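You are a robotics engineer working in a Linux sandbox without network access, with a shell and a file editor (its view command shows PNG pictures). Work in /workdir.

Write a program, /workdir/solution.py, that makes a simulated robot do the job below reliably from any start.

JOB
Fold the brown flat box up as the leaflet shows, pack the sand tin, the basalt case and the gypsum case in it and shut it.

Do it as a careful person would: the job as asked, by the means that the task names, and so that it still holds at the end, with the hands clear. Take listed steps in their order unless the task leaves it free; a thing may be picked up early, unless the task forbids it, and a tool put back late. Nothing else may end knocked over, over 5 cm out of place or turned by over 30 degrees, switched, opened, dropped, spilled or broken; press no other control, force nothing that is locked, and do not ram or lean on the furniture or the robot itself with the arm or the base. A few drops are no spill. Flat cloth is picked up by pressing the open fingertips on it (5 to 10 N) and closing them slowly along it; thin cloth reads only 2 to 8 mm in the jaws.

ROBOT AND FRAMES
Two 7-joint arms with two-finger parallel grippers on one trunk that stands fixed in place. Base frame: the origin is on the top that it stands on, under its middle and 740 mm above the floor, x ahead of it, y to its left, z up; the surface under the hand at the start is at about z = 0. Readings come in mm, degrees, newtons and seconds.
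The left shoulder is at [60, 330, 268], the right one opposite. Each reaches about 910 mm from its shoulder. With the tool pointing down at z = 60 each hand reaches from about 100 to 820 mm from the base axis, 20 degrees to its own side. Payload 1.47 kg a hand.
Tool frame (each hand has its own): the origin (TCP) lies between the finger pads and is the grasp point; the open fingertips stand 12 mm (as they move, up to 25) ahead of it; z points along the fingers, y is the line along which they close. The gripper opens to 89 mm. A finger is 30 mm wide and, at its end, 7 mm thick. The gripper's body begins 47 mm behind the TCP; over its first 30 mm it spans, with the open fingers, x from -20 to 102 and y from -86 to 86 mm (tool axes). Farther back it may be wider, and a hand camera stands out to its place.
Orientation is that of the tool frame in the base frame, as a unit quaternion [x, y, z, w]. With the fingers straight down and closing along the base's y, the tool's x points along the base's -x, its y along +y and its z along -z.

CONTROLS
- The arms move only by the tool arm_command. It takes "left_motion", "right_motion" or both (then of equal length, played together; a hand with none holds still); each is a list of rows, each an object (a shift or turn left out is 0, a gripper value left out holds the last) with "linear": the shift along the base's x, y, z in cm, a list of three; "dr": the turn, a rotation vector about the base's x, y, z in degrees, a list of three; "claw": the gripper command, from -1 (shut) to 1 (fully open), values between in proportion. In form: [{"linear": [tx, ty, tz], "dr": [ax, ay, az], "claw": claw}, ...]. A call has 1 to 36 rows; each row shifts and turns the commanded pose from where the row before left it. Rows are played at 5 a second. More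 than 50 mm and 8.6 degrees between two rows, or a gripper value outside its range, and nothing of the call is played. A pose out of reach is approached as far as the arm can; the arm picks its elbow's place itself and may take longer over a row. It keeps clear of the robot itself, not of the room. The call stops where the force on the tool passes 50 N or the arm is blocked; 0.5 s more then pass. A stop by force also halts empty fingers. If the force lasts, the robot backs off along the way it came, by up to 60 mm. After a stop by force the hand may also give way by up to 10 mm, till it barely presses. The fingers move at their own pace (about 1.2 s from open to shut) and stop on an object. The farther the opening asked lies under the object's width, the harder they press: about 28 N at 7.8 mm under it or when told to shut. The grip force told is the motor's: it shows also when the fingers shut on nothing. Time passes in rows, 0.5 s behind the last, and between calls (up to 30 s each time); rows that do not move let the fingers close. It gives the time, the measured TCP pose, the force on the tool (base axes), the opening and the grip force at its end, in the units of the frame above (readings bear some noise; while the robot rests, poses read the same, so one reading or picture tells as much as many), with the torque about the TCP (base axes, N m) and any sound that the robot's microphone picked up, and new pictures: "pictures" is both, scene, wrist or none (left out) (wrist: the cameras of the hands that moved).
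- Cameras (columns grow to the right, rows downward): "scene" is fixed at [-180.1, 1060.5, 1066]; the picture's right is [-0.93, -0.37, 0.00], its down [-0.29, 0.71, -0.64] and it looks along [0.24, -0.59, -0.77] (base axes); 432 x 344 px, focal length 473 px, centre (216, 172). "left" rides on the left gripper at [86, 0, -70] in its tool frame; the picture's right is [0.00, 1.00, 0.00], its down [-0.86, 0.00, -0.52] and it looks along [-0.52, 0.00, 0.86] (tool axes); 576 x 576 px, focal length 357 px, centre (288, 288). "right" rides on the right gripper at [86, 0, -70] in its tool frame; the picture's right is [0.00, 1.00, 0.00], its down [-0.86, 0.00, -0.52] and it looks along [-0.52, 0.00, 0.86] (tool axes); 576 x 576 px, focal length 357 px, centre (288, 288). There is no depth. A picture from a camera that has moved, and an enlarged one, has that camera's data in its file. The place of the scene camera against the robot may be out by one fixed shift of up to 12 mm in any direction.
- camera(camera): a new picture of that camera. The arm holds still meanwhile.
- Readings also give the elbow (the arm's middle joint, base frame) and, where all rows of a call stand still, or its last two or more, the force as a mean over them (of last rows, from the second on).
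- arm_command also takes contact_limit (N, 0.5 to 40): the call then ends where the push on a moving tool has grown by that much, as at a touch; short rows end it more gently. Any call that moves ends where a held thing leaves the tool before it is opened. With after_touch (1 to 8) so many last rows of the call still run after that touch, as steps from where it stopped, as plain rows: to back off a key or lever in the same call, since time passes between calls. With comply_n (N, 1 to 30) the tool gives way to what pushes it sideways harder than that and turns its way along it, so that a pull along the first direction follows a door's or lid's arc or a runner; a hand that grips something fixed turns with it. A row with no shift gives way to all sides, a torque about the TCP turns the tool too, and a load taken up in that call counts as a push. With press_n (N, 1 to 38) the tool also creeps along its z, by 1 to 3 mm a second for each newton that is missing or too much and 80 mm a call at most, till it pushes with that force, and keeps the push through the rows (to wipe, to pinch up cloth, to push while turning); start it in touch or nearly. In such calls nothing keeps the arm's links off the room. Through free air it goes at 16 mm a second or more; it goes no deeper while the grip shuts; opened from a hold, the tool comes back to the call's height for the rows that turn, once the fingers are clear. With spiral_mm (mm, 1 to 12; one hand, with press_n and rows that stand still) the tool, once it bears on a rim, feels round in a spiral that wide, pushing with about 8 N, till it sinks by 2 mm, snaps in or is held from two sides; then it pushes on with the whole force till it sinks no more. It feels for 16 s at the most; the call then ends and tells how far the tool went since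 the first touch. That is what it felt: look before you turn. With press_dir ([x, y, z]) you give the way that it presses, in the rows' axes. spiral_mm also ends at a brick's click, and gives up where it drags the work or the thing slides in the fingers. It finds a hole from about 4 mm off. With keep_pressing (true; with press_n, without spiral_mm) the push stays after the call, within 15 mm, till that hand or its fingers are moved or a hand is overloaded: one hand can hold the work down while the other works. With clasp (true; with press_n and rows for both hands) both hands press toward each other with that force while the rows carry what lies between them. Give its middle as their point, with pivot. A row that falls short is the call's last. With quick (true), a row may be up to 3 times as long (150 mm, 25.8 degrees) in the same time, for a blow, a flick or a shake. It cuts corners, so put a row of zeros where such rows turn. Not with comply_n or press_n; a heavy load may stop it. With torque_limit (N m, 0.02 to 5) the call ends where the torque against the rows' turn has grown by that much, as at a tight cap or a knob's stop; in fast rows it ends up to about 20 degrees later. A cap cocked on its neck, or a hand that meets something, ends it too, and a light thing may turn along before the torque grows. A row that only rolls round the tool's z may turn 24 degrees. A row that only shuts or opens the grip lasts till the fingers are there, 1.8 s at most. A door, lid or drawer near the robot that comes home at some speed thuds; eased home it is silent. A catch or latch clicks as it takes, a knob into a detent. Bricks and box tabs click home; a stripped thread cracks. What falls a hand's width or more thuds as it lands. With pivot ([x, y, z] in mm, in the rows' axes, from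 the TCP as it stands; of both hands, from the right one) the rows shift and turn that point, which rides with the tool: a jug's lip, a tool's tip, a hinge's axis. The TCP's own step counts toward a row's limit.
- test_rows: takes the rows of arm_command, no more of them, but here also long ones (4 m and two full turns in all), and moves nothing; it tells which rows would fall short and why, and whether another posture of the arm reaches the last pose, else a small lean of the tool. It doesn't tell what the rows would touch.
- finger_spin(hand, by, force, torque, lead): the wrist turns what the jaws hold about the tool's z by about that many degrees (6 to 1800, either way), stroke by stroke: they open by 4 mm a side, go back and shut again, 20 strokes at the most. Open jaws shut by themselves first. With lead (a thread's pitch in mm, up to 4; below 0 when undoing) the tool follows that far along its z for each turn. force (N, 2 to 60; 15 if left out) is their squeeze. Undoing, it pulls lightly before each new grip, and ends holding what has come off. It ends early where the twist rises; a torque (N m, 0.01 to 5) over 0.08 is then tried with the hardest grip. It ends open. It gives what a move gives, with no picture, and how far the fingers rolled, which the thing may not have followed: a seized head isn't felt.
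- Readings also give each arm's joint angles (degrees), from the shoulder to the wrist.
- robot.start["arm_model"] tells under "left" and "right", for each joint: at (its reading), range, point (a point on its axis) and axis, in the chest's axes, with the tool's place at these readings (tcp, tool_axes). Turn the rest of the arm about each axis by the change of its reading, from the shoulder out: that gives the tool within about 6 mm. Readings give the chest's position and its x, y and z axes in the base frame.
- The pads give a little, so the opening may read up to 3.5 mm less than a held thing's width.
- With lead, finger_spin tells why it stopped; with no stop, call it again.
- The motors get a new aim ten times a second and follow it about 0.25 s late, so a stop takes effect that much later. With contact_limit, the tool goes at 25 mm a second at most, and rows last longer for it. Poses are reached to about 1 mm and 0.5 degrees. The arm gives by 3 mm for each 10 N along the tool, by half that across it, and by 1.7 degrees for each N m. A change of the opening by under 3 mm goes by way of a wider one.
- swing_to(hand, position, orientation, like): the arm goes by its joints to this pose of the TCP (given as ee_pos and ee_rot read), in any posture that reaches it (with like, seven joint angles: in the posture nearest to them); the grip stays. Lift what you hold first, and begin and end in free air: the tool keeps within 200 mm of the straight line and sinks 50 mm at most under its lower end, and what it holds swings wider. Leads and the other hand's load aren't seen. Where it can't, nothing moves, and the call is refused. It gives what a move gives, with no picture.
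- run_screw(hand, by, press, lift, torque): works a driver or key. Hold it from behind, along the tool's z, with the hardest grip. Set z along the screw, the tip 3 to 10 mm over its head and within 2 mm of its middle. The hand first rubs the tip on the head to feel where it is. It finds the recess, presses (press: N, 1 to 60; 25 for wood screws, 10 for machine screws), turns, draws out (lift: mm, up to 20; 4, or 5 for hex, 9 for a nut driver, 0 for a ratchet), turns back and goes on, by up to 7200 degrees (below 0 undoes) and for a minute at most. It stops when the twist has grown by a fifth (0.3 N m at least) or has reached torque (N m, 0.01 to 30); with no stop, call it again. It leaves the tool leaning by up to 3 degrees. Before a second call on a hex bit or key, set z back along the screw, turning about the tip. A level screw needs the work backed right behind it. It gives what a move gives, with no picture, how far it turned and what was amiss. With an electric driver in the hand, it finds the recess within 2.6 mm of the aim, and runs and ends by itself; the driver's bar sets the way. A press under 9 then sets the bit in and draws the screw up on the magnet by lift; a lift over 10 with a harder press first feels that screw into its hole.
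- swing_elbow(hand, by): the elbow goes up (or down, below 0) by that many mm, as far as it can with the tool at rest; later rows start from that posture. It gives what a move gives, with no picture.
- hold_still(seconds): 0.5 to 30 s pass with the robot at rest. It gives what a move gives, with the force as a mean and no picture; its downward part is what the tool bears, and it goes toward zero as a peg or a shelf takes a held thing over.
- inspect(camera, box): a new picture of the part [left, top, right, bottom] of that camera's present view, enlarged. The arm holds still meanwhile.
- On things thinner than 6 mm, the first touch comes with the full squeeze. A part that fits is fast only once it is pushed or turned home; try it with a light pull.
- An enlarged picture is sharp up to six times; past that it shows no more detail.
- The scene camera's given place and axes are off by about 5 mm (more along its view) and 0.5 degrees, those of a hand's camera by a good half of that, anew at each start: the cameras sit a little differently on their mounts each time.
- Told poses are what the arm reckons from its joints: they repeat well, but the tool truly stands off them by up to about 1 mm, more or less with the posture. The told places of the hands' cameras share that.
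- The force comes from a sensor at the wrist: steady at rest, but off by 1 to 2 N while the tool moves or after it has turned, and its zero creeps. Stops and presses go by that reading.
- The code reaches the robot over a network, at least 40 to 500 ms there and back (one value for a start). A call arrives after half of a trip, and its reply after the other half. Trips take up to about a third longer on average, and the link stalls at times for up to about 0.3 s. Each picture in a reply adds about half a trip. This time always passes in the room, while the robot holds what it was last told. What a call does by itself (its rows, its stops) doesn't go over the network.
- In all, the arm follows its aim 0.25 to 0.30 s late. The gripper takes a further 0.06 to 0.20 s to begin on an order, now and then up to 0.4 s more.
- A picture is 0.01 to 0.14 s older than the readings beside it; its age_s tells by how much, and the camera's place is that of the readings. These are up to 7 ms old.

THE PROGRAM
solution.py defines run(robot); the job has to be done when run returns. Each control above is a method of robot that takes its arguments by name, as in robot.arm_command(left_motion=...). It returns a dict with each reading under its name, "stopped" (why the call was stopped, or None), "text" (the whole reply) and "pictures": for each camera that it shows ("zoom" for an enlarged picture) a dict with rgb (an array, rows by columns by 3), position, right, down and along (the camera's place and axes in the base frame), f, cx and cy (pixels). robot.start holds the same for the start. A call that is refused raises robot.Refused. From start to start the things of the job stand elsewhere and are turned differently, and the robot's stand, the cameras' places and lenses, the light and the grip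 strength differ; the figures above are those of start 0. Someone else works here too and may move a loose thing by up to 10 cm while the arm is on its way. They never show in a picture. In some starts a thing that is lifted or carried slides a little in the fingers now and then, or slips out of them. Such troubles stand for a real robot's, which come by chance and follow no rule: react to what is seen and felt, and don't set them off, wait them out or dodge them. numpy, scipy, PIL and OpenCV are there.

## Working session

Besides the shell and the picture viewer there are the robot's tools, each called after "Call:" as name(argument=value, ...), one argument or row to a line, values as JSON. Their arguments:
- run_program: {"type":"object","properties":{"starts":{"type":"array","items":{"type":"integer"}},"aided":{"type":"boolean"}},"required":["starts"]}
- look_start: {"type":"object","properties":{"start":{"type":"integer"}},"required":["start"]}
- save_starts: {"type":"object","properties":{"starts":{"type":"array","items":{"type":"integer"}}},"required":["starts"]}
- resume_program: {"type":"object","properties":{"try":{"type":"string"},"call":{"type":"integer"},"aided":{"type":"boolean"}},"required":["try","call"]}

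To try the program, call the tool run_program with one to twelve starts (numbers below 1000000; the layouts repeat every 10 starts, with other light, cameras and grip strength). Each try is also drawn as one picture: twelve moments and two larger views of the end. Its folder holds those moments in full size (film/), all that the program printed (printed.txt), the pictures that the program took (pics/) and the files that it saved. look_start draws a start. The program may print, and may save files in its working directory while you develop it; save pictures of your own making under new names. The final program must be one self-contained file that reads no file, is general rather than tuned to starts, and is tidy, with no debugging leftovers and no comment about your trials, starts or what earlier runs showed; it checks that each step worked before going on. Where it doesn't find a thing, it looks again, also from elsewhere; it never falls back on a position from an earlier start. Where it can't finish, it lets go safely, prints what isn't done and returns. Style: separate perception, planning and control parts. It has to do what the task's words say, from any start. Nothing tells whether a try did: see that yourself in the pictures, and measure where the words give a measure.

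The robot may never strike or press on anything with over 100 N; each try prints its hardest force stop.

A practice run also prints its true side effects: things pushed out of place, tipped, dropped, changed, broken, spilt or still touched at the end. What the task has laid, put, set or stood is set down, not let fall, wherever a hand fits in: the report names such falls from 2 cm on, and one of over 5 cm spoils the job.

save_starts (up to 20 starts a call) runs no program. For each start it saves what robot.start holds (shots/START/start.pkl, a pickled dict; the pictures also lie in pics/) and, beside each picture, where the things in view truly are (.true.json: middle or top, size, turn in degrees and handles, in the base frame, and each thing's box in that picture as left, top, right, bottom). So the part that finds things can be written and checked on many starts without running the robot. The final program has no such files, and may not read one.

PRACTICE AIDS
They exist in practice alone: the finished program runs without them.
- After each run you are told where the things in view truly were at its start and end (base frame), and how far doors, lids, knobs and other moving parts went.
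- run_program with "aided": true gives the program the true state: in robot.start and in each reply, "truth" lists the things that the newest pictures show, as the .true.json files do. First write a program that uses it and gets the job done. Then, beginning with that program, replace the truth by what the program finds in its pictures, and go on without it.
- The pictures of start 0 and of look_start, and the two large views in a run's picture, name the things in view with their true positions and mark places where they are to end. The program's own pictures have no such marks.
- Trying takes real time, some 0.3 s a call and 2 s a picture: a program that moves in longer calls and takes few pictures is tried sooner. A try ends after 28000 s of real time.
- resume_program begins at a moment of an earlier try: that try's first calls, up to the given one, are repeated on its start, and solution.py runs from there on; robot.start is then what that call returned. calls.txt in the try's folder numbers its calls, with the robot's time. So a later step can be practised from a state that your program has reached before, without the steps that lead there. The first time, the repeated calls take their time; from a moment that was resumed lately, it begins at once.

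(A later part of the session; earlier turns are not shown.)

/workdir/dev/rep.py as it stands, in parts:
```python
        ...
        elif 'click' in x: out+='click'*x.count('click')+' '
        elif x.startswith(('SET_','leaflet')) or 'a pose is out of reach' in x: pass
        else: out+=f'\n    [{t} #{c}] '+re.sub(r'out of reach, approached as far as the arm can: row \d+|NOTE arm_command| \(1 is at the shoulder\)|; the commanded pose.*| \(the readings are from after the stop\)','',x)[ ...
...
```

Call:
run_program(
  starts=[130,131,132,133,134,135,136,137,138,139],
  aided=true,
)

```text
start 130: the program ran to its end; ended at 1340 s after 552 calls; force stops 0; side effects: none; picture: runs/055_start130/film.png
truly, at the start (base frame, mm): brown flat box middle [269.0, 303.0, 2.0], turned 173.0 degrees; sand tin middle [100.0, 551.0, 10.0], turned -158.0 degrees; brown flat box inside top [269.0, 301.0, 3.0], turned 173.0 degrees; basalt case middle [302.0, 534.0, 10.0], turned -99.0 degrees; gypsum case middle [-1.0, 476.0, 10.0], turned -138.0 degrees; brown flat box left lid wing middle [344.0, 52.0, 2.0], turned to 0.0 degrees (shut 90.0, open 0.0); brown flat box left back ear middle [368.0, 169.0, 2.0], turned to 0.0 degrees (shut 90.0, open 0.0); box leaflet middle [515.0, 279.0, 133.0], turned -91.0 degrees; brown flat box lid middle [239.0, 69.0, 2.0], turned to 0.0 degrees (shut 90.0, open 0.0); brown flat box back wall middle [254.0, 183.0, 2.0], turned to -0.0 degrees (shut 90.0, open 0.0); brown flat box lid flap middle [225.0, -42.0, 2.0], turned to 0.0 degrees (shut 90.0, open 0.0); brown flat box left side middle [384.0, 288.0, 2.0], turned to 0.0 degrees (shut 90.0, open 0.0); brown flat box right lid wing middle [134.0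, 79.0, 2.0], turned to 0.0 degrees (shut 90.0, open 0.0); brown flat box right front ear middle [170.0, 439.0, 2.0], turned to 0.0 degrees (shut 90.0, open 0.0); brown flat box right back ear middle [139.0, 198.0, 2.0], turned to 0.0 degrees (shut 90.0, open 0.0); brown flat box inner wall middle [291.0, 477.0, 2.0], turned to -0.0 degrees (shut 90.0, open 0.0)
truly, at the end (base frame, mm): brown flat box inside top [267.0, 116.0, 3.0], turned -170.0 degrees; brown flat box wall top middle [251.0, 210.0, 50.0], turned to 82.6 degrees (shut 90.0, open 0.0); brown flat box back wall middle [284.0, 22.0, 26.0], turned to 90.5 degrees (shut 90.0, open 0.0); brown flat box lid middle [268.0, 113.0, 46.0], turned to 91.6 degrees (shut 90.0, open 0.0); brown flat box inner wall middle [252.0, 206.0, 27.0], turned to 96.4 degrees (shut 90.0, open 0.0); brown flat box front wall middle [250.0, 213.0, 26.0], turned to 89.4 degrees (shut 90.0, open 0.0); brown flat box left lid wing middle [354.0, 131.0, 27.0], turned to 87.8 degrees (shut 90.0, open 0.0); brown flat box left side middle [357.0, 133.0, 26.0], turned to 89.7 degrees (shut 90.0, open 0.0); box leaflet middle [515.0, 279.0, 133.0], turned -91.0 degrees; brown flat box right lid wing middle [181.0, 100.0, 27.0], turned to 87.8 degrees (shut 90.0, open 0.0); brown flat box right side middle [177.0, 102.0, 26.0], turned to 89.5 degrees (shut 90.0, open 0.0)
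truly, parts that move: brown flat box left lid wing turns from 90 (shut) to 0 (open) degrees: 0 at the start, 0 to 123 on the way, 87.8 at the end; brown flat box left back ear turns from 90 (shut) to 0 (open) degrees: 0 at the start, -27.9 to 165.8 on the way, 90 at the end; brown flat box lid turns from 90 (shut) to 0 (open) degrees: 0 at the start, -0.9 to 91.6 on the way, 91.6 at the end; brown flat box back wall turns from 90 (shut) to 0 (open) degrees: -0 at the start, -0.2 to 90.5 on the way, 90.5 at the end; brown flat box lid flap turns from 90 (shut) to 0 (open) degrees: 0 at the start, 0 to 152.9 on the way, 91.4 at the end; brown flat box left side turns from 90 (shut) to 0 (open) degrees: 0 at the start, 0 to 146.6 on the way, 89.7 at the end; brown flat box right lid wing turns from 90 (shut) to 0 (open) degrees: 0 at the start, 0 to 116.1 on the way, 87.8 at the end; brown flat box right front ear turns from 90 (shut) to 0 (open) degrees: 0 at the start, -29.6 to 168.6 on the way, 89.6 at the end

start 131: the program ran to its end; ended at 1425 s after 598 calls; force stops 0; side effects: none; picture: runs/055_start131/film.png
truly, at the start (base frame, mm): brown flat box middle [97.0, 167.0, 2.0], turned 4.0 degrees; sand tin middle [22.0, -116.0, 10.0], turned -17.0 degrees; brown flat box inside top [97.0, 169.0, 3.0], turned 4.0 degrees; basalt case middle [232.0, -152.0, 10.0], turned 60.0 degrees; gypsum case middle [121.0, -150.0, 10.0], turned 87.0 degrees; brown flat box right side middle [213.0, 176.0, 2.0], turned to 0.0 degrees (shut 90.0, open 0.0); brown flat box right back ear middle [204.0, 295.0, 2.0], turned to 0.0 degrees (shut 90.0, open 0.0); brown flat box right front ear middle [221.0, 53.0, 2.0], turned to -0.0 degrees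 (shut 90.0, open 0.0); brown flat box right lid wing middle [185.0, 414.0, 2.0], turned to 0.0 degrees (shut 90.0, open 0.0); brown flat box back wall middle [88.0, 288.0, 2.0], turned to -0.0 degrees (shut 90.0, open 0.0); brown flat box inner wall middle [110.0, -7.0, 2.0], turned to 0.0 degrees (shut 90.0, open 0.0); brown flat box front wall middle [106.0, 47.0, 2.0], turned to -0.0 degrees (shut 90.0, open 0.0); brown flat box wall top middle [108.0, 19.0, 2.0], turned to -0.0 degrees (shut 90.0, open 0.0)
truly, at the end (base frame, mm): brown flat box wall top middle [223.0, -164.0, 50.0], turned to 81.9 degrees (shut 90.0, open 0.0); brown flat box inner wall middle [223.0, -160.0, 27.0], turned to 97.1 degrees (shut 90.0, open 0.0); brown flat box front wall middle [223.0, -167.0, 26.0], turned to 89.5 degrees (shut 90.0, open 0.0); brown flat box lid flap middle [223.0, -156.0, 26.0], turned to 90.8 degrees (shut 90.0, open 0.0); brown flat box lid middle [218.0, -66.0, 48.0], turned to 90.9 degrees (shut 90.0, open 0.0); brown flat box back wall middle [214.0, 26.0, 26.0], turned to 90.3 degrees (shut 90.0, open 0.0); brown flat box right lid wing middle [306.0, -64.0, 29.0], turned to 87.8 degrees (shut 90.0, open 0.0); brown flat box left lid wing middle [131.0, -73.0, 29.0], turned to 87.8 degrees (shut 90.0, open 0.0); brown flat box right side middle [310.0, -66.0, 26.0], turned to 89.8 degrees (shut 90.0, open 0.0); brown flat box left side middle [127.0, -75.0, 26.0], turned to 89.7 degrees (shut 90.0, open 0.0)
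truly, parts that move: brown flat box right side turns from 90 (shut) to 0 (open) degrees: 0 at the start, 0 to 148.7 on the way, 89.8 at the end; brown flat box right back ear turns from 90 (shut) to 0 (open) degrees: 0 at the start, -36.9 to 169.2 on the way, 89.8 at the end; brown flat box right front ear turns from 90 (shut) to 0 (open) degrees: -0 at the start, -36.9 to 170.3 on the way, 89.6 at the end; brown flat box right lid wing turns from 90 (shut) to 0 (open) degrees: 0 at the start, -0.4 to 120.9 on the way, 87.8 at the end; brown flat box back wall turns from 90 (shut) to 0 (open) degrees: -0 at the start, -0.3 to 90.5 on the way, 90.3 at the end; brown flat box inner wall turns from 90 (shut) to 0 (open) degrees: 0 at the start, 0 to 108.7 on the way, 97.1 at the end; brown flat box front wall turns from 90 (shut) to 0 (open) degrees: -0 at the start, -0.1 to 90.5 on the way, 89.5 at the end; brown flat box wall top turns from 90 (shut) to 0 (open) degrees: -0 at the start, -0 to 97.5 on the way, 81.9 at the end

start 132: the program ran to its end; ended at 2113 s after 836 calls; force stops 0; side effects: none; picture: runs/055_start132/film.png
truly, at the start (base frame, mm): brown flat box middle [127.0, -156.0, 2.0], turned 176.0 degrees; sand tin middle [253.0, 82.0, 10.0], turned -75.0 degrees; brown flat box inside top [127.0, -158.0, 3.0], turned 176.0 degrees; basalt case middle [144.0, 137.0, 10.0], turned 160.0 degrees; box leaflet middle [420.0, -145.0, 133.0], turned -85.0 degrees; brown flat box left side middle [242.0, -165.0, 2.0], turned to 0.0 degrees (shut 90.0, open 0.0); brown flat box left front ear middle [251.0, -43.0, 2.0], turned to -0.0 degrees (shut 90.0, open 0.0); brown flat box left back ear middle [233.0, -285.0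, 2.0], turned to 0.0 degrees (shut 90.0, open 0.0); brown flat box left lid wing middle [215.0, -403.0, 2.0], turned to 0.0 degrees (shut 90.0, open 0.0); brown flat box front wall middle [136.0, -36.0, 2.0], turned to -0.0 degrees (shut 90.0, open 0.0); brown flat box back wall middle [118.0, -277.0, 2.0], turned to -0.0 degrees (shut 90.0, open 0.0); brown flat box inner wall middle [140.0, 18.0, 2.0], turned to 0.0 degrees (shut 90.0, open 0.0); brown flat box wall top middle [138.0, -9.0, 2.0], turned to -0.0 degrees (shut 90.0, open 0.0)
truly, at the end (base frame, mm): brown flat box middle [143.0, 84.0, 2.0], turned -174.0 degrees; sand tin middle [138.0, 119.0, 13.0], turned 166.0 degrees; brown flat box inside top [143.0, 83.0, 3.0], turned -174.0 degrees; basalt case middle [105.0, 47.0, 13.0], turned -179.0 degrees; gypsum case middle [190.0, 54.0, 13.0], turned 7.0 degrees; brown flat box lid flap middle [166.0, -136.0, 198.0], turned to 79.9 degrees (shut 90.0, open 0.0); brown flat box lid middle [162.0, -99.0, 109.0], turned to 15.1 degrees (shut 90.0, open 0.0); brown flat box right lid wing middle [66.0, -97.0, 121.0], turned to 62.5 degrees (shut 90.0, open 0.0); brown flat box left lid wing middle [256.0, -77.0, 121.0], turned to 62.0 degrees (shut 90.0, open 0.0); brown flat box wall top middle [133.0, 177.0, 50.0], turned to 81.7 degrees (shut 90.0, open 0.0); brown flat box left front ear middle [196.0, 184.0, 26.0], turned to 89.6 degrees (shut 90.0, open 0.0); brown flat box inner wall middle [133.0, 174.0, 27.0], turned to 97.3 degrees (shut 90.0, open 0.0); brown flat box front wall middle [133.0, 181.0, 26.0], turned to 89.5 degrees (shut 90.0, open 0.0); brown flat box left side middle [234.0, 94.0, 26.0], turned to 88.8 degrees (shut 90.0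, open 0.0); brown flat box back wall middle [155.0, -30.0, 17.0], turned to 40.8 degrees (shut 90.0, open 0.0); brown flat box right back ear middle [88.0, -15.0, 26.0], turned to 89.8 degrees (shut 90.0, open 0.0)
truly, parts that move: brown flat box left side turns from 90 (shut) to 0 (open) degrees: 0 at the start, 0 to 146.6 on the way, 88.8 at the end; brown flat box left front ear turns from 90 (shut) to 0 (open) degrees: -0 at the start, -27.9 to 168.2 on the way, 89.6 at the end; brown flat box left back ear turns from 90 (shut) to 0 (open) degrees: 0 at the start, -27.9 to 167.3 on the way, 87.7 at the end; brown flat box left lid wing turns from 90 (shut) to 0 (open) degrees: 0 at the start, 0 to 115.3 on the way, 62 at the end; brown flat box front wall turns from 90 (shut) to 0 (open) degrees: -0 at the start, -0.1 to 90.5 on the way, 89.5 at the end; brown flat box back wall turns from 90 (shut) to 0 (open) degrees: -0 at the start, -0.4 to 81.9 on the way, 40.8 at the end; brown flat box inner wall turns from 90 (shut) to 0 (open) degrees: 0 at the start, 0 to 109 on the way, 97.3 at the end; brown flat box wall top turns from 90 (shut) to 0 (open) degrees: -0 at the start, -0 to 97.3 on the way, 81.7 at the end

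start 133: the program ran to its end; ended at 1425 s after 594 calls; force stops 0; side effects: none; picture: runs/055_start133/film.png
truly, at the start (base frame, mm): brown flat box middle [132.0, 162.0, 2.0], turned 1.0 degrees; sand tin middle [191.0, -115.0, 10.0], turned -119.0 degrees; brown flat box inside top [132.0, 164.0, 3.0], turned 1.0 degrees; gypsum case middle [45.0, -111.0, 10.0], turned -90.0 degrees; brown flat box right side middle [248.0, 164.0, 2.0], turned to 0.0 degrees (shut 90.0, open 0.0); brown flat box right front ear middle [249.0, 41.0, 2.0], turned to -0.0 degrees (shut 90.0, open 0.0); brown flat box right back ear middle [246.0, 284.0, 2.0], turned to 0.0 degrees (shut 90.0, open 0.0); brown flat box front wall middle [133.0, 42.0, 2.0], turned to -0.0 degrees (shut 90.0, open 0.0); brown flat box back wall middle [131.0, 283.0, 2.0], turned to -0.0 degrees (shut 90.0, open 0.0); brown flat box wall top middle [134.0, 14.0, 2.0], turned to -0.0 degrees (shut 90.0, open 0.0); brown flat box right lid wing middle [235.0, 403.0, 2.0], turned to 0.0 degrees (shut 90.0, open 0.0); brown flat box inner wall middle [134.0, -13.0, 2.0], turned to 0.0 degrees (shut 90.0, open 0.0)
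truly, at the end (base frame, mm): brown flat box inside top [229.0, -38.0, 3.0], turned 3.0 degrees; brown flat box wall top middle [233.0, -133.0, 50.0], turned to 81.5 degrees (shut 90.0, open 0.0); brown flat box back wall middle [224.0, 57.0, 26.0], turned to 90.4 degrees (shut 90.0, open 0.0); brown flat box inner wall middle [233.0, -129.0, 27.0], turned to 97.5 degrees (shut 90.0, open 0.0); brown flat box lid middle [228.0, -35.0, 46.0], turned to 91.6 degrees (shut 90.0, open 0.0); brown flat box front wall middle [234.0, -136.0, 26.0], turned to 89.5 degrees (shut 90.0, open 0.0); brown flat box right lid wing middle [316.0, -33.0, 27.0], turned to 87.8 degrees (shut 90.0, open 0.0); brown flat box left lid wing middle [141.0, -42.0, 27.0], turned to 87.8 degrees (shut 90.0, open 0.0); brown flat box right side middle [320.0, -35.0, 26.0], turned to 89.9 degrees (shut 90.0, open 0.0); brown flat box left side middle [137.0, -44.0, 26.0], turned to 89.5 degrees (shut 90.0, open 0.0)
truly, parts that move: brown flat box right side turns from 90 (shut) to 0 (open) degrees: 0 at the start, 0 to 145.7 on the way, 89.9 at the end; brown flat box right front ear turns from 90 (shut) to 0 (open) degrees: -0 at the start, -26.8 to 167.5 on the way, 89.6 at the end; brown flat box right back ear turns from 90 (shut) to 0 (open) degrees: 0 at the start, -26.8 to 168.6 on the way, 89.9 at the end; brown flat box front wall turns from 90 (shut) to 0 (open) degrees: -0 at the start, -0.1 to 90.5 on the way, 89.5 at the end; brown flat box back wall turns from 90 (shut) to 0 (open) degrees: -0 at the start, -0.3 to 90.5 on the way, 90.4 at the end; brown flat box wall top turns from 90 (shut) to 0 (open) degrees: -0 at the start, -0 to 97.3 on the way, 81.5 at the end; brown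 flat box right lid wing turns from 90 (shut) to 0 (open) degrees: 0 at the start, 0 to 122.1 on the way, 87.8 at the end; brown flat box inner wall turns from 90 (shut) to 0 (open) degrees: 0 at the start, 0 to 109.7 on the way, 97.5 at the end

start 134: the program ran to its end; ended at 1520 s after 580 calls; force stops 0; side effects: none; picture: runs/055_start134/film.png
truly, at the start (base frame, mm): brown flat box middle [160.0, -158.0, 2.0], turned -177.0 degrees; sand tin middle [330.0, 105.0, 10.0], turned -166.0 degrees; brown flat box inside top [160.0, -159.0, 3.0], turned -177.0 degrees; basalt case middle [28.0, 143.0, 10.0], turned -15.0 degrees; gypsum case middle [178.0, 167.0, 10.0], turned 160.0 degrees; box leaflet middle [456.0, -292.0, 133.0], turned -92.0 degrees; brown flat box left front ear middle [268.0, -29.0, 2.0], turned to -0.0 degrees (shut 90.0, open 0.0); brown flat box left side middle [275.0, -151.0, 2.0], turned to 0.0 degrees (shut 90.0, open 0.0); brown flat box left back ear middle [282.0, -271.0, 2.0], turned to 0.0 degrees (shut 90.0, open 0.0); brown flat box front wall middle [153.0, -37.0, 2.0], turned to -0.0 degrees (shut 90.0, open 0.0); brown flat box wall top middle [151.0, -10.0, 2.0], turned to -0.0 degrees (shut 90.0, open 0.0); brown flat box inner wall middle [150.0, 17.0, 2.0], turned to 0.0 degrees (shut 90.0, open 0.0); brown flat box back wall middle [166.0, -278.0, 2.0], turned to -0.0 degrees (shut 90.0, open 0.0)
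truly, at the end (base frame, mm): brown flat box inside top [254.0, 89.0, 3.0], turned -176.0 degrees; brown flat box wall top middle [248.0, 184.0, 50.0], turned to 81.3 degrees (shut 90.0, open 0.0); brown flat box inner wall middle [249.0, 180.0, 27.0], turned to 97.7 degrees (shut 90.0, open 0.0); brown flat box front wall middle [248.0, 187.0, 26.0], turned to 89.5 degrees (shut 90.0, open 0.0); brown flat box back wall middle [260.0, -6.0, 26.0], turned to 90.5 degrees (shut 90.0, open 0.0); brown flat box lid middle [254.0, 86.0, 46.0], turned to 91.4 degrees (shut 90.0, open 0.0); brown flat box left lid wing middle [342.0, 94.0, 28.0], turned to 87.8 degrees (shut 90.0, open 0.0); brown flat box right lid wing middle [167.0, 83.0, 28.0], turned to 87.7 degrees (shut 90.0, open 0.0); brown flat box left side middle [346.0, 96.0, 26.0], turned to 89.5 degrees (shut 90.0, open 0.0); brown flat box right side middle [162.0, 85.0, 26.0], turned to 89.4 degrees (shut 90.0, open 0.0); box leaflet middle [456.0, -292.0, 133.0], turned -92.0 degrees
truly, parts that move: brown flat box left front ear turns from 90 (shut) to 0 (open) degrees: -0 at the start, -27.9 to 168.5 on the way, 89.6 at the end; brown flat box left side turns from 90 (shut) to 0 (open) degrees: 0 at the start, 0 to 146.5 on the way, 89.5 at the end; brown flat box left back ear turns from 90 (shut) to 0 (open) degrees: 0 at the start, -27.9 to 169.1 on the way, 90 at the end; brown flat box front wall turns from 90 (shut) to 0 (open) degrees: -0 at the start, -0.2 to 90.5 on the way, 89.5 at the end; brown flat box wall top turns from 90 (shut) to 0 (open) degrees: -0 at the start, -0.1 to 96.6 on the way, 81.3 at the end; brown flat box inner wall turns from 90 (shut) to 0 (open) degrees: 0 at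 the start, -0.5 to 109.5 on the way, 97.7 at the end; brown flat box back wall turns from 90 (shut) to 0 (open) degrees: -0 at the start, -0.2 to 90.5 on the way, 90.5 at the end; brown flat box left lid wing turns from 90 (shut) to 0 (open) degrees: 0 at the start, 0 to 119.7 on the way, 87.8 at the end

start 135: the program ran to its end; ended at 194 s after 115 calls; force stops 0; side effects: none; picture: runs/055_start135/film.png
truly, at the start (base frame, mm): brown flat box middle [163.0, -128.0, 2.0], turned 172.0 degrees; sand tin middle [197.0, 151.0, 10.0], turned 133.0 degrees; brown flat box inside top [163.0, -130.0, 3.0], turned 172.0 degrees; basalt case middle [345.0, 206.0, 10.0], turned 99.0 degrees; gypsum case middle [327.0, 106.0, 10.0], turned 52.0 degrees; box leaflet middle [403.0, -230.0, 133.0], turned -94.0 degrees; brown flat box left side middle [277.0, -145.0, 2.0], turned to 0.0 degrees (shut 90.0, open 0.0); brown flat box left front ear middle [295.0, -23.0, 2.0], turned to -0.0 degrees (shut 90.0, open 0.0); brown flat box left back ear middle [260.0, -264.0, 2.0], turned to 0.0 degrees (shut 90.0, open 0.0); brown flat box inner wall middle [188.0, 45.0, 2.0], turned to 0.0 degrees (shut 90.0, open 0.0); brown flat box wall top middle [184.0, 18.0, 2.0], turned to -0.0 degrees (shut 90.0, open 0.0); brown flat box front wall middle [180.0, -9.0, 2.0], turned to -0.0 degrees (shut 90.0, open 0.0); brown flat box left lid wing middle [234.0, -380.0, 2.0], turned to 0.0 degrees (shut 90.0, open 0.0); brown flat box back wall middle [146.0, -248.0, 2.0], turned to -0.0 degrees (shut 90.0, open 0.0)
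truly, at the end (base frame, mm): brown flat box middle [163.0, -128.0, 2.0], turned 172.0 degrees; sand tin middle [197.0, 151.0, 10.0], turned 133.0 degrees; brown flat box inside top [163.0, -130.0, 3.0], turned 172.0 degrees; basalt case middle [345.0, 206.0, 10.0], turned 99.0 degrees; gypsum case middle [327.0, 106.0, 10.0], turned 52.0 degrees; box leaflet middle [403.0, -230.0, 133.0], turned -94.0 degrees; brown flat box left lid wing middle [234.0, -380.0, 2.0], turned to 0.0 degrees (shut 90.0, open 0.0); brown flat box front wall middle [180.0, -9.0, 2.0], turned to -0.0 degrees (shut 90.0, open 0.0); brown flat box left back ear middle [260.0, -264.0, 2.0], turned to 0.0 degrees (shut 90.0, open 0.0); brown flat box wall top middle [184.0, 18.0, 2.0], turned to -0.0 degrees (shut 90.0, open 0.0); brown flat box right side middle [48.0, -112.0, 2.0], turned to 0.0 degrees (shut 90.0, open 0.0); brown flat box left side middle [277.0, -145.0, 2.0], turned to 0.0 degrees (shut 90.0, open 0.0); brown flat box inner wall middle [188.0, 45.0, 2.0], turned to 0.0 degrees (shut 90.0, open 0.0); brown flat box right front ear middle [66.0, 9.0, 2.0], turned to -0.0 degrees (shut 90.0, open 0.0); brown flat box left front ear middle [295.0, -23.0, 2.0], turned to -0.0 degrees (shut 90.0, open 0.0); brown flat box lid middle [129.0, -362.0, 2.0], turned to 0.0 degrees (shut 90.0, open 0.0)
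truly, parts that move: brown flat box left side turns from 90 (shut) to 0 (open) degrees: 0 at the start, 0 to 0 on the way, 0 at the end; brown flat box left front ear turns from 90 (shut) to 0 (open) degrees: -0 at the start, -0 to -0 on the way, -0 at the end; brown flat box left back ear turns from 90 (shut) to 0 (open) degrees: 0 at the start, 0 to 0 on the way, 0 at the end; brown flat box inner wall turns from 90 (shut) to 0 (open) degrees: 0 at the start, 0 to 0 on the way, 0 at the end; brown flat box wall top turns from 90 (shut) to 0 (open) degrees: -0 at the start, -0 to -0 on the way, -0 at the end; brown flat box front wall turns from 90 (shut) to 0 (open) degrees: -0 at the start, -0 to -0 on the way, -0 at the end; brown flat box left lid wing turns from 90 (shut) to 0 (open) degrees: 0 at the start, 0 to 0 on the way, 0 at the end; brown flat box back wall turns from 90 (shut) to 0 (open) degrees: -0 at the start, -0 to -0 on the way, -0 at the end

start 136: the program ran to its end; ended at 560 s after 252 calls; force stops 0; side effects: none; picture: runs/055_start136/film.png
truly, at the start (base frame, mm): brown flat box middle [211.0, -211.0, 2.0], turned -178.0 degrees; sand tin middle [123.0, 71.0, 10.0], turned 148.0 degrees; brown flat box inside top [211.0, -213.0, 3.0], turned -178.0 degrees; basalt case middle [247.0, 237.0, 10.0], turned 125.0 degrees; gypsum case middle [256.0, 53.0, 10.0], turned 83.0 degrees; box leaflet middle [470.0, -92.0, 133.0], turned -89.0 degrees; brown flat box left back ear middle [330.0, -328.0, 2.0], turned to 0.0 degrees (shut 90.0, open 0.0); brown flat box left side middle [327.0, -208.0, 2.0], turned to 0.0 degrees (shut 90.0, open 0.0); brown flat box left lid wing middle [324.0, -447.0,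 2.0], turned to 0.0 degrees (shut 90.0, open 0.0); brown flat box left front ear middle [323.0, -85.0, 2.0], turned to -0.0 degrees (shut 90.0, open 0.0); brown flat box back wall middle [215.0, -332.0, 2.0], turned to -0.0 degrees (shut 90.0, open 0.0); brown flat box lid middle [219.0, -448.0, 2.0], turned to 0.0 degrees (shut 90.0, open 0.0); brown flat box inner wall middle [206.0, -36.0, 2.0], turned to 0.0 degrees (shut 90.0, open 0.0); brown flat box wall top middle [206.0, -63.0, 2.0], turned to -0.0 degrees (shut 90.0, open 0.0); brown flat box front wall middle [207.0, -91.0, 2.0], turned to -0.0 degrees (shut 90.0, open 0.0); brown flat box lid flap middle [222.0, -559.0, 2.0], turned to 0.0 degrees (shut 90.0, open 0.0)
truly, at the end (base frame, mm): brown flat box middle [129.0, -166.0, 2.0], turned -176.0 degrees; sand tin middle [500.0, 251.0, 10.0], turned -124.0 degrees; brown flat box inside top [129.0, -167.0, 3.0], turned -176.0 degrees; basalt case middle [355.0, -554.0, 10.0], turned 135.0 degrees; gypsum case middle [453.0, -450.0, 10.0], turned 1.0 degrees; brown flat box left back ear middle [235.0, -279.0, 25.0], turned to -13.3 degrees (shut 90.0, open 0.0); brown flat box left side middle [222.0, -160.0, 26.0], turned to 87.4 degrees (shut 90.0, open 0.0); brown flat box back wall middle [137.0, -286.0, 2.0], turned to -0.0 degrees (shut 90.0, open 0.0); brown flat box left front ear middle [221.0, -38.0, 25.0], turned to -13.3 degrees (shut 90.0, open 0.0); brown flat box left lid wing middle [249.0, -398.0, 2.0], turned to 0.0 degrees (shut 90.0, open 0.0); brown flat box lid middle [144.0, -401.0, 2.0], turned to 0.0 degrees (shut 90.0, open 0.0); brown flat box front wall middle [122.0, -45.0, 2.0], turned to 0.1 degrees (shut 90.0,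 open 0.0); brown flat box right back ear middle [21.0, -293.0, 2.0], turned to 0.1 degrees (shut 90.0, open 0.0); brown flat box right side middle [14.0, -173.0, 2.0], turned to 0.2 degrees (shut 90.0, open 0.0); brown flat box wall top middle [120.0, -18.0, 2.0], turned to 0.0 degrees (shut 90.0, open 0.0); box leaflet middle [470.0, -92.0, 133.0], turned -89.0 degrees
truly, parts that move: brown flat box left back ear turns from 90 (shut) to 0 (open) degrees: 0 at the start, -27.9 to 0.1 on the way, -13.3 at the end; brown flat box left side turns from 90 (shut) to 0 (open) degrees: 0 at the start, 0 to 146.5 on the way, 87.4 at the end; brown flat box left lid wing turns from 90 (shut) to 0 (open) degrees: 0 at the start, 0 to 0 on the way, 0 at the end; brown flat box left front ear turns from 90 (shut) to 0 (open) degrees: -0 at the start, -27.9 to -0 on the way, -13.3 at the end; brown flat box back wall turns from 90 (shut) to 0 (open) degrees: -0 at the start, -0 to -0 on the way, -0 at the end; brown flat box lid turns from 90 (shut) to 0 (open) degrees: 0 at the start, 0 to 0 on the way, 0 at the end; brown flat box inner wall turns from 90 (shut) to 0 (open) degrees: 0 at the start, 0 to 0 on the way, 0 at the end; brown flat box wall top turns from 90 (shut) to 0 (open) degrees: -0 at the start, -0 to -0 on the way, 0 at the end

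start 137: the program ran to its end; ended at 1664 s after 755 calls; force stops 0; side effects: none; picture: runs/055_start137/film.png
truly, at the start (base frame, mm): brown flat box middle [111.0, -160.0, 2.0], turned -178.0 degrees; sand tin middle [62.0, 203.0, 10.0], turned 41.0 degrees; brown flat box inside top [111.0, -162.0, 3.0], turned -178.0 degrees; basalt case middle [92.0, 103.0, 10.0], turned 75.0 degrees; gypsum case middle [172.0, 257.0, 10.0], turned -92.0 degrees; box leaflet middle [438.0, -207.0, 133.0], turned -78.0 degrees; brown flat box left side middle [227.0, -156.0, 2.0], turned to 0.0 degrees (shut 90.0, open 0.0); brown flat box left back ear middle [231.0, -276.0, 2.0], turned to 0.0 degrees (shut 90.0, open 0.0); brown flat box left front ear middle [222.0, -33.0, 2.0], turned to -0.0 degrees (shut 90.0, open 0.0); brown flat box left lid wing middle [226.0, -395.0, 2.0], turned to 0.0 degrees (shut 90.0, open 0.0); brown flat box back wall middle [116.0, -281.0, 2.0], turned to -0.0 degrees (shut 90.0, open 0.0); brown flat box front wall middle [106.0, -39.0, 2.0], turned to -0.0 degrees (shut 90.0, open 0.0)
truly, at the end (base frame, mm): brown flat box middle [267.0, 251.0, 2.0], turned -164.0 degrees; sand tin middle [255.0, 286.0, 13.0], turned 24.0 degrees; brown flat box inside top [268.0, 250.0, 3.0], turned -164.0 degrees; basalt case middle [238.0, 203.0, 13.0], turned 16.0 degrees; gypsum case middle [323.0, 227.0, 13.0], turned -164.0 degrees; brown flat box lid flap middle [329.0, 37.0, 197.0], turned to 78.8 degrees (shut 90.0, open 0.0); brown flat box lid middle [318.0, 73.0, 108.0], turned to 14.8 degrees (shut 90.0, open 0.0); brown flat box left lid wing middle [407.0, 111.0, 120.0], turned to 60.8 degrees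 (shut 90.0, open 0.0); brown flat box right lid wing middle [217.0, 41.0, 110.0], turned to -3.7 degrees (shut 90.0, open 0.0); brown flat box wall top middle [241.0, 341.0, 50.0], turned to 81.8 degrees (shut 90.0, open 0.0); brown flat box inner wall middle [242.0, 337.0, 27.0], turned to 97.3 degrees (shut 90.0, open 0.0); brown flat box front wall middle [240.0, 344.0, 26.0], turned to 89.5 degrees (shut 90.0, open 0.0); brown flat box right side middle [179.0, 226.0, 26.0], turned to 89.3 degrees (shut 90.0, open 0.0); brown flat box left side middle [355.0, 276.0, 26.0], turned to 90.4 degrees (shut 90.0, open 0.0); brown flat box back wall middle [299.0, 141.0, 17.0], turned to 40.5 degrees (shut 90.0, open 0.0); brown flat box right back ear middle [231.0, 144.0, 26.0], turned to 89.4 degrees (shut 90.0, open 0.0)
truly, parts that move: brown flat box left side turns from 90 (shut) to 0 (open) degrees: 0 at the start, 0 to 146.9 on the way, 90.4 at the end; brown flat box left back ear turns from 90 (shut) to 0 (open) degrees: 0 at the start, -28.6 to 166.5 on the way, 86.6 at the end; brown flat box left front ear turns from 90 (shut) to 0 (open) degrees: -0 at the start, -28.7 to 166.1 on the way, 89.6 at the end; brown flat box left lid wing turns from 90 (shut) to 0 (open) degrees: 0 at the start, 0 to 116 on the way, 60.8 at the end; brown flat box back wall turns from 90 (shut) to 0 (open) degrees: -0 at the start, -0.2 to 90.5 on the way, 40.5 at the end; brown flat box front wall turns from 90 (shut) to 0 (open) degrees: -0 at the start, -0.1 to 90.5 on the way, 89.5 at the end; brown flat box lid turns from 90 (shut) to 0 (open) degrees: 0 at the start, -0.3 to 34.1 on the way, 14.8 at the end; brown flat box lid flap turns from 90 (shut) to 0 (open) degrees: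 0 at the start, 0 to 152.3 on the way, 78.8 at the end

start 138: the program ran to its end; ended at 1505 s after 682 calls; force stops 1, the hardest at 50 N; side effects: post tin was dropped, not set down; sand tin was let fall 5 cm into its place; picture: runs/055_start138/film.png
truly, at the start (base frame, mm): brown flat box middle [246.0, -167.0, 2.0], turned -179.0 degrees; sand tin middle [15.0, 203.0, 10.0], turned 65.0 degrees; brown flat box inside top [246.0, -169.0, 3.0], turned -179.0 degrees; basalt case middle [39.0, 102.0, 10.0], turned 2.0 degrees; gypsum case middle [172.0, 249.0, 10.0], turned -56.0 degrees; box leaflet middle [483.0, -230.0, 133.0], turned -93.0 degrees; brown flat box left front ear middle [360.0, -43.0, 2.0], turned to -0.0 degrees (shut 90.0, open 0.0); brown flat box left side middle [362.0, -165.0, 2.0], turned to -0.0 degrees (shut 90.0, open 0.0); brown flat box front wall middle [244.0, -47.0, 2.0], turned to 0.0 degrees (shut 90.0, open 0.0); brown flat box wall top middle [244.0, -19.0, 2.0], turned to 0.0 degrees (shut 90.0, open 0.0); brown flat box inner wall middle [243.0, 8.0, 2.0], turned to 0.0 degrees (shut 90.0, open 0.0); brown flat box left back ear middle [364.0, -286.0, 2.0], turned to 0.0 degrees (shut 90.0, open 0.0); brown flat box back wall middle [248.0, -288.0, 2.0], turned to -0.0 degrees (shut 90.0, open 0.0); brown flat box right front ear middle [129.0, -47.0, 2.0], turned to 0.0 degrees (shut 90.0, open 0.0); brown flat box right side middle [131.0, -169.0, 2.0], turned to 0.0 degrees (shut 90.0, open 0.0); brown flat box right back ear middle [133.0, -290.0, 2.0], turned to 0.0 degrees (shut 90.0, open 0.0)
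truly, at the end (base frame, mm): brown flat box middle [254.0, 101.0, 2.0], turned 179.0 degrees; sand tin middle [477.0, 177.0, 10.0], turned 94.0 degrees; brown flat box inside top [254.0, 99.0, 3.0], turned 179.0 degrees; gypsum case middle [400.0, -625.0, 10.0], turned -135.0 degrees; brown flat box left side middle [346.0, 100.0, 26.0], turned to 89.4 degrees (shut 90.0, open 0.0); brown flat box lid flap middle [251.0, -117.0, 197.0], turned to 86.2 degrees (shut 90.0, open 0.0); brown flat box left front ear middle [318.0, 194.0, 26.0], turned to 89.6 degrees (shut 90.0, open 0.0); brown flat box wall top middle [255.0, 195.0, 50.0], turned to 81.6 degrees (shut 90.0, open 0.0); brown flat box inner wall middle [255.0, 191.0, 27.0], turned to 97.5 degrees (shut 90.0, open 0.0); brown flat box front wall middle [255.0, 198.0, 26.0], turned to 89.5 degrees (shut 90.0, open 0.0); brown flat box left back ear middle [318.0, 6.0, 26.0], turned to 88.6 degrees (shut 90.0, open 0.0); brown flat box left lid wing middle [348.0, -72.0, 121.0], turned to 59.9 degrees (shut 90.0, open 0.0); brown flat box lid middle [252.0, -82.0, 109.0], turned to 15.3 degrees (shut 90.0, open 0.0); brown flat box right lid wing middle [156.0, -69.0, 121.0], turned to 60.7 degrees (shut 90.0, open 0.0); brown flat box back wall middle [253.0, -14.0, 17.0], turned to 41.1 degrees (shut 90.0, open 0.0); brown flat box right side middle [162.0, 102.0, 26.0], turned to 89.6 degrees (shut 90.0, open 0.0)
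truly, parts that move: brown flat box left front ear turns from 90 (shut) to 0 (open) degrees: -0 at the start, -27.9 to 168.6 on the way, 89.6 at the end; brown flat box left side turns from 90 (shut) to 0 (open) degrees: -0 at the start, -0 to 146.7 on the way, 89.4 at the end; brown flat box front wall turns from 90 (shut) to 0 (open) degrees: 0 at the start, -0.1 to 90.5 on the way, 89.5 at the end; brown flat box wall top turns from 90 (shut) to 0 (open) degrees: 0 at the start, 0 to 97.3 on the way, 81.6 at the end; brown flat box inner wall turns from 90 (shut) to 0 (open) degrees: 0 at the start, 0 to 109 on the way, 97.5 at the end; brown flat box left back ear turns from 90 (shut) to 0 (open) degrees: 0 at the start, -27.9 to 169.1 on the way, 88.6 at the end; brown flat box back wall turns from 90 (shut) to 0 (open) degrees: -0 at the start, -0.4 to 41.1 on the way, 41.1 at the end; brown flat box right front ear turns from 90 (shut) to 0 (open) degrees: 0 at the start, -30.9 to 166.7 on the way, 89.6 at the end

start 139: the program ran to its end; ended at 1502 s after 560 calls; force stops 0; side effects: none; picture: runs/055_start139/film.png
truly, at the start (base frame, mm): brown flat box middle [171.0, -103.0, 2.0], turned 170.0 degrees; basalt case middle [176.0, 193.0, 10.0], turned -54.0 degrees; gypsum case middle [189.0, 303.0, 10.0], turned -170.0 degrees; box leaflet middle [477.0, -149.0, 133.0], turned -89.0 degrees; brown flat box left side middle [285.0, -124.0, 2.0], turned to 0.0 degrees (shut 90.0, open 0.0); brown flat box inner wall middle [202.0, 69.0, 2.0], turned to 0.0 degrees (shut 90.0, open 0.0); brown flat box front wall middle [192.0, 16.0, 2.0], turned to -0.0 degrees (shut 90.0, open 0.0); brown flat box left back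 ear middle [263.0, -242.0, 2.0], turned to 0.0 degrees (shut 90.0, open 0.0)
truly, at the end (base frame, mm): brown flat box inside top [255.0, 93.0, 3.0], turned -178.0 degrees; brown flat box wall top middle [251.0, 188.0, 50.0], turned to 81.3 degrees (shut 90.0, open 0.0); brown flat box back wall middle [258.0, -2.0, 26.0], turned to 90.5 degrees (shut 90.0, open 0.0); brown flat box lid middle [255.0, 90.0, 46.0], turned to 91.4 degrees (shut 90.0, open 0.0); brown flat box inner wall middle [251.0, 184.0, 27.0], turned to 97.7 degrees (shut 90.0, open 0.0); brown flat box front wall middle [251.0, 191.0, 26.0], turned to 89.5 degrees (shut 90.0, open 0.0); brown flat box lid flap middle [252.0, 180.0, 24.0], turned to 90.6 degrees (shut 90.0, open 0.0); box leaflet middle [477.0, -149.0, 133.0], turned -89.0 degrees; brown flat box right lid wing middle [167.0, 89.0, 28.0], turned to 87.7 degrees (shut 90.0, open 0.0); brown flat box left lid wing middle [342.0, 95.0, 28.0], turned to 87.7 degrees (shut 90.0, open 0.0); brown flat box right side middle [163.0, 91.0, 26.0], turned to 89.4 degrees (shut 90.0, open 0.0); brown flat box left side middle [346.0, 98.0, 26.0], turned to 89.4 degrees (shut 90.0, open 0.0)
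truly, parts that move: brown flat box left side turns from 90 (shut) to 0 (open) degrees: 0 at the start, 0 to 146.4 on the way, 89.4 at the end; brown flat box inner wall turns from 90 (shut) to 0 (open) degrees: 0 at the start, 0 to 109.6 on the way, 97.7 at the end; brown flat box front wall turns from 90 (shut) to 0 (open) degrees: -0 at the start, -0.1 to 90.5 on the way, 89.5 at the end; brown flat box left back ear turns from 90 (shut) to 0 (open) degrees: 0 at the start, -27.9 to 166 on the way, 90 at the end; brown flat box back wall turns from 90 (shut) to 0 (open) degrees: -0 at the start, -0.2 to 90.5 on the way, 90.5 at the end; brown flat box wall top turns from 90 (shut) to 0 (open) degrees: -0 at the start, -0 to 97.2 on the way, 81.3 at the end; brown flat box left front ear turns from 90 (shut) to 0 (open) degrees: -0 at the start, -27.9 to 166.2 on the way, 89.6 at the end; brown flat box left lid wing turns from 90 (shut) to 0 (open) degrees: 0 at the start, 0 to 114.4 on the way, 87.7 at the end
```

```bash
cd /workdir && sed -i "s/elif x.startswith(('SET_','leaflet')) or/elif x.startswith(('SET_','leaflet')) or 'contact' in x or/" dev/rep.py && python3 dev/rep.py 055
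```

```text
055_start130: P P 
    [184 #88]  stopped in row 20 (left hand): the force on the tool changed by as much as was asked | D D rls rrs flbe frbe C 
    [616 #240] confirm 0.82 | flfe frfe 
    [712 #281] confirm 0.79 | rfwol clickclick C rlw rrw rlf rbwl <F=93(87)#434> P 
    [1112 #448]  stopped in row 19 (left hand): the force on the tool changed by as much as was asked | P 
    [1143 #468]  stopped in row 19 (left hand): the force on the tool changed by as much as was asked | P P llwi slfi <L=86(92)#552> 
    [1340 #552] END [] cpu 260 |  
    agree 0.87 err [1.  1.  0.3] felt (([-0.9,-0.3]),([0.8,0.2]))
055_start131: P rrs <RFE=-13(-19)#111> <RBE=-13(-19)#111> P 
    [313 #126]  stopped in row 20 (left hand): the force on the tool changed by as much as was asked | P 
    [364 #149]  stopped in row 21 (left hand): the force on the tool changed by as much as was asked | 
    [400 #164] confirm 0.59 | C rls flbe C flfe frfe frbe rfwol clickclick C rlw rrw rlf rbwl <F=94(87)#474> P 
    [1175 #489]  stopped in row 20 (left hand): the force on the tool changed by as much as was asked | P P C llwi slfi 
    [1425 #598] END [] cpu 192 |  
    agree 0.76 err [1.1 3.3 0.6] felt (([-1.9,-1.]),([2.9,0.4]))
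055_start132: P P 
    [209 #92]  stopped in row 19 (right hand): the force on the tool changed by as much as was asked | P 
    [267 #115]  stopped in row 21 (right hand): the force on the tool changed by as much as was asked | D D rls C rrs C flfe frbe C flbe C frfe C rfwol clickclick C rlw C rrw rlf C rbwl <F=95(87)#577> P 
    [1521 #591]  stopped in row 19 (left hand): the force on the tool changed by as much as was asked | P P C llwi 
    [1692 #670]  left hand  (row 20: the arm would meet the robot's body; short by 5.0 mm and 0.0 degrees) | 
    [1697 #670] Setback: the left hand falls short | <F=95(80)#681> C llwi 
    [1788 #708]  right hand  (row 19: the arm would meet the robot's body; short by 5.0 mm and 0.0 degrees) | 
    [1792 #708] Setback: the right hand falls short | C llwi 
    [1882 #744]  left hand  (row 20: the arm would meet the robot's body; short by 5.0 mm and 0.0 degrees) | 
    [1886 #744] Setback: the left hand falls short | C llwi 
    [1977 #783]  right hand  (row 19: the arm would meet the robot's body; short by 5.0 mm and 0.0 degrees) | 
    [1982 #783] Setback: the right hand falls short | C llwi 
    [2082 #823]  right hand  (row 10: the arm would meet the robot's body; short by 5.0 mm and 0.0 degrees) | 
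    [2085 #823] Setback: the right hand falls short | 
    [2088 #826]  right hand  (row 1: the arm would meet the robot's body; short by 7.0 mm and 0.0 degrees) | 
    [2112 #836] END ['lower the lid with its wings inside', 'shut the lid with its flap inside'] cpu 243 |  
    agree 0.88 err [3.1 1.5 0.6] felt (([-0.8,-0.6]),([0.9,0.]))
055_start133: P 
    [155 #73]  stopped in row 20 (left hand): the force on the tool changed by as much as was asked | P rrs P C rls <LFE=-13(-20)#205> <LBE=-13(-20)#205> 
    [524 #211] confirm 0.82 | flbe C flfe frfe frbe rfwol clickclick C rlw rrw rlf rbwl <F=93(87)#466> P 
    [1162 #483]  stopped in row 19 (left hand): the force on the tool changed by as much as was asked | P 
    [1206 #506]  stopped in row 19 (left hand): the force on the tool changed by as much as was asked | P C llwi slfi <L=86(92)#594> 
    [1424 #594] END [] cpu 181 |  
    agree 0.84 err [1.9 3.5 0.3] felt (([-2.2,-1.]),([2.1,0.2]))
055_start134: P P P D rls C rrs flfe frfe frbe C flbe rfwol clickclick rlw rrw C rlf rbwl <F=93(86)#477> P P P llwi slfi 
    [1519 #580] END [] cpu 255 |  
    agree 0.87 err [1.5 1.5 0.3] felt (([-1.6,-1.]),([0.8,0.]))
055_start135: 
    [82 #60] Setback: there is no room for the hands | 
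    [127 #70] Setback: there is no room for the hands | 
    [141 #80] Setback: there is no room for the hands | 
    [156 #90] Setback: there is no room for the hands | 
    [170 #100] Setback: there is no room for the hands | 
    [183 #110] Setback: there is no room for the hands | 
    [194 #115] END ['raise the left side', 'raise the right side', 'fold the left front ear in', 'fold the left back ear in', 'fold the right fro |  
    agree 1.0 err [1.2 2.6 0.3] felt []
055_start136: P P D rls P 
    [389 #160]  stopped in row 20 (right hand): the force on the tool changed by as much as was asked | 
    [415 #172] Setback: the box is not where it was | 
    [444 #187] Setback: the box is not where it was | 
    [469 #202] Setback: the box is not where it was | 
    [497 #217] Setback: the box is not where it was | 
    [525 #232] Setback: the box is not where it was | 
    [553 #247] Setback: the box is not where it was | 
    [560 #252] END ['raise the right side', 'fold the left front ear in', 'fold the left back ear in', 'fold the right front ear in', 'fold the r |  
    agree 0.82 err [3.7 3.3 0.4] felt (([1.6,-0.1]),([1.6,-0.1]))
055_start137: P 
    [148 #76]  stopped in row 20 (right hand): the force on the tool changed by as much as was asked | P 
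    [211 #101]  stopped in row 20 (right hand): the force on the tool changed by as much as was asked | P D D rls C rrs C flfe frbe C flbe C frfe C rfwol clickclick C rlw C rrw rlf C <RW=58(52)#554> rbwl <F=94(79)#583> <RW=55(-4)#583> P 
    [1370 #598]  stopped in row 20 (right hand): the force on the tool changed by as much as was asked | P P 
    [1462 #643] confirm 0.83 | <RW=51(-4)#651> C <RW=43(-4)#666> 
    [1526 #667] Setback: the hands find no free way | <RW=41(-4)#677> 
    [1541 #678] Setback: the hands find no free way | C 
    [1583 #703] Setback: the hands find no free way | <RW=38(-4)#713> 
    [1598 #714] Setback: the hands find no free way | C 
    [1642 #739] Setback: the hands find no free way | 
    [1658 #750] Setback: the hands find no free way | 
    [1664 #755] END ['raise the right wing', 'lower the lid with its wings inside', 'shut the lid with its flap inside'] cpu 236 |  
    agree 0.78 err [3.  1.8 0.5] felt (([-1.2,-0.3]),([1.6,0.]))
055_start138: P 
    [141 #71]  stopped in row 6 (right hand): the held thing left the tool | 
    [143 #71] Setback: stopped in row 6 (right hand): the held thing left the tool | P 
    [249 #136] Setback: the fingers have no proper hold on the sample | P 
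    [362 #204]  stopped in row 20 (right hand): the force on the tool changed by as much as was asked | P P 
    [479 #248] NOTE swing_to stopped (right hand): the held thing left the tool | 
    [481 #248] Setback: stopped (right hand): the held thing left the tool | P 
    [549 #276]  stopped in row 20 (right hand): the force on the tool changed by as much as was asked | D rrs C rls flfe flbe C frfe frbe 
    [1015 #462]  stopped in row 12 (left hand): the force on the tool passed its limit at 50 N | 
    [1018 #462] Setback: stopped in row 12 (left hand): the force on the tool passed its limit at 50 N | rfwol clickclick C rlw C rrw rlf rbwl <F=92(86)#652> P 
    [1472 #660] NOTE swing_to stopped (left hand): the held thing left the tool | 
    [1473 #660] Setback: stopped (left hand): the held thing left the tool | P 
    [1496 #677]  stopped in row 6 (left hand): the held thing left the tool | 
    [1498 #677] Setback: stopped in row 6 (left hand): the held thing left the tool | 
    [1505 #682] END ['lower the lid with its wings inside', 'shut the lid with its flap inside', 'pack the sand tin', 'pack the basalt case', 'pac |  
    agree 0.88 err [1.2 1.8 0.2] felt (([-1.2,-0.3]),([1.9,0.1]))
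055_start139: D rls P P 
    [361 #135]  stopped in row 20 (right hand): the force on the tool changed by as much as was asked | C rrs frbe 
    [568 #211] confirm 0.85 | C flfe frfe flbe rfwol clickclick 
    [868 #325] confirm 0.77 | C rlw C rrw rlf rbwl <F=95(86)#460> P 
    [1266 #472]  stopped in row 19 (left hand): the force on the tool changed by as much as was asked | P P llwi slfi 
    [1500 #560] END [] cpu 194 |  
    agree 0.9 err [1.7 3.  0.4] felt (([-1.4,-0.5]),([2.,0.2]))
```

```bash
cd /workdir && sed -i "s/'contact' in x/'as much as was asked' in x/" dev/rep.py && f=runs/055_start138/detail.txt; grep -n -A7 "PICK_UP" $f | grep -v -e "NOTE.*as much" | sed 's/ q\[[^]]*\]//g; s/ | .*//' | cut -d' ' -f2- | cut -c1-150; grep -B6 -A3 "50 N" $f | head -14 | cut -c1-150; grep look $f | grep true | cut -c1-200
```

```text
#67] PICK_UP r [16,203,4] 53 lean 0
  135 #68 r [0.3,-0.1,65.5] F[-1,0,0] g74.9
  139 #69 r [0.0,-0.2,11.1] F[1,0,0] g74.9
  141 #70 r [-0.2,-0.3,4.4] F[0,0,0] g52.5
#71]   NOTE arm_command stopped in row 6 (right hand): the held thing left the tool; the commanded pose is now the measured one
  143 #71 r [1.4,-0.5,70.2] F[1,0,0] g44.2
#71] Setback: stopped in row 6 (right hand): the held thing left the tool; the commanded pose is now the measured one
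  145 #73 r [1.5,-0.5,73.0] F[1,0,0] g57.9
--
#133] PICK_UP r [18,200,-2] 53 lean 0
  244 #134 r [0.3,0.7,65.2] F[0,0,0] g74.9
  248 #135 r [0.3,0.4,11.1] F[0,0,1] g74.9
  249 #136 r [-0.5,-0.5,3.1] F[0,0,0] g44.2
#136] Setback: the fingers have no proper hold on the sample
  252 #138 r [-0.5,-0.5,5.4] F[0,0,0] g57.9
  255 #139 r [-0.4,-0.3,108.6] F[0,0,0] g57.9
  256 #140 l [-94.5,571.6,387.7] F[-1,0,0] g89.0
--
#195] PICK_UP r [115,198,1] 53 lean 0
  347 #196 r [0.4,0.3,65.8] F[0,-1,0] g74.9
  350 #197 r [0.5,0.1,11.2] F[0,1,0] g74.9
  352 #198 r [0.0,-0.1,4.3] F[0,1,0] g51.8
  354 #199 r [-0.1,0.1,82.2] F[-1,0,-1] g51.8
  357 #200 swing r [294,-54,194]
  359 #201 swing r [403,-40,438]
  361 #202 swing r [500,175,105]
--
#218] PICK_UP r [41,103,2] 70 lean 10
  409 #219 r [0.3,0.3,68.5] F[0,0,0] g89.0
  412 #220 r [0.3,0.8,13.4] F[0,0,0] g89.0
  414 #221 r [0.3,-0.2,7.3] F[0,0,1] g70.1
  415 #222 r [0.0,-0.6,87.3] F[0,0,-1] g70.1
  418 #223 swing r [299,-31,236]
  420 #224 swing r [346,-279,326]
  422 #225 swing r [277,-542,210]
--
#243] PICK_UP r [173,250,124] 48 lean 10
  472 #244 r [-0.0,-0.6,67.4] F[0,0,0] g70.1
  476 #245 r [-0.3,-0.4,12.8] F[0,0,0] g70.1
  477 #246 r [0.5,-0.3,7.1] F[0,0,0] g48.0
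  479 #247 r [0.8,0.4,81.0] F[0,0,0] g40.0
#248]   NOTE swing_to stopped (right hand): the held thing left the tool; the commanded pose is now the measured one
  481 #248 swing r [267,-128,365]
#248] Setback: stopped (right hand): the held thing left the tool; the commanded pose is now the measured one
--
#266] PICK_UP r [183,239,94] 48 lean 0
  529 #267 r [-0.4,-0.3,64.1] F[0,0,0] g70.1
  533 #268 r [-0.7,0.2,9.2] F[0,1,0] g70.1
  534 #269 r [0.2,-0.5,4.6] F[-1,1,0] g48.0
  536 #270 r [-0.7,-0.5,81.8] F[0,1,-1] g48.0
  542 #271 swing r [196,0,225]
  544 #272 swing r [375,-256,277]
  546 #273 swing r [271,-515,323]
--
#655] PICK_UP l [501,174,5] 53 lean 0
  1466 #656 l [0.2,-0.2,65.4] F[0,-1,0] g74.9
  1469 #657 l [-0.3,0.0,10.8] F[0,0,0] g74.9
  1470 #658 l [0.4,-0.5,4.0] F[0,0,0] g52.5
  1472 #659 l [0.0,0.1,81.1] F[0,0,0] g44.2
#660]   NOTE swing_to stopped (left hand): the held thing left the tool; the commanded pose is now the measured one
  1473 #660 swing l [255,136,105]
#660] Setback: stopped (left hand): the held thing left the tool; the commanded pose is now the measured one
--
#673] PICK_UP l [481,176,3] 53 lean 0
  1490 #674 l [-0.2,0.1,65.3] F[0,0,0] g74.9
  1494 #675 l [-0.1,-0.3,10.2] F[0,0,0] g74.9
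  1496 #676 l [-0.2,-0.3,4.8] F[0,0,0] g52.8
#677]   NOTE arm_command stopped in row 6 (left hand): the held thing left the tool; the commanded pose is now the measured one
  1498 #677 l [0.3,-0.4,81.8] F[0,0,0] g44.2
#677] Setback: stopped in row 6 (left hand): the held thing left the tool; the commanded pose is now the measured one
  1501 #679 l [0.3,-0.4,84.0] F[0,0,0] g57.9
   1002 #456 l [0.3,-60.4,5.2] F[0,0,1] g0.0 q[52,1,1,156,0,23,-135]
   1004 #457 l [0.3,-60.3,2.5] F[1,0,25] g0.0 q[52,1,1,157,1,22,-136]
   1007 #458 r [126.7,107.3,20.2] F[0,0,1] g0.0 q[77,-20,1,173,1,27,86]
   1011 #459 r [70.4,63.9,20.8] F[-1,1,0] g0.0 q[70,-9,-3,163,-1,26,77]
   1013 #460 r [64.4,118.5,65.9] F[0,0,0] g0.0 q[68,-32,-6,171,-5,41,75]
   1015 #461 r [129.2,67.7,62.6] F[0,0,0] g0.0 q[76,-21,3,164,2,37,86]
[1015 #462]   NOTE arm_command stopped in row 12 (left hand): the force on the tool passed its limit at 50 N (the readings are from after the stop); t
   1018 #462 r [106.5,67.9,38.5] F[0,0,0] g0.0 q[73,-16,1,165,1,31,82]
[1018 #462] Setback: stopped in row 12 (left hand): the force on the tool passed its limit at 50 N (the readings are from after the stop); the command
   1020 #464 r [106.8,68.1,38.4] F[-1,0,1] g0.0 q[73,-16,1,165,1,31,82]
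   1022 #465 r [106.6,68.2,105.9] F[0,0,0] g0.0 q[72,-28,2,161,2,48,82]
   1023 #466 l [-0.6,-60.5,2.8] F[0,0,2] g0.0 q[52,1,1,156,1,22,-136]
```

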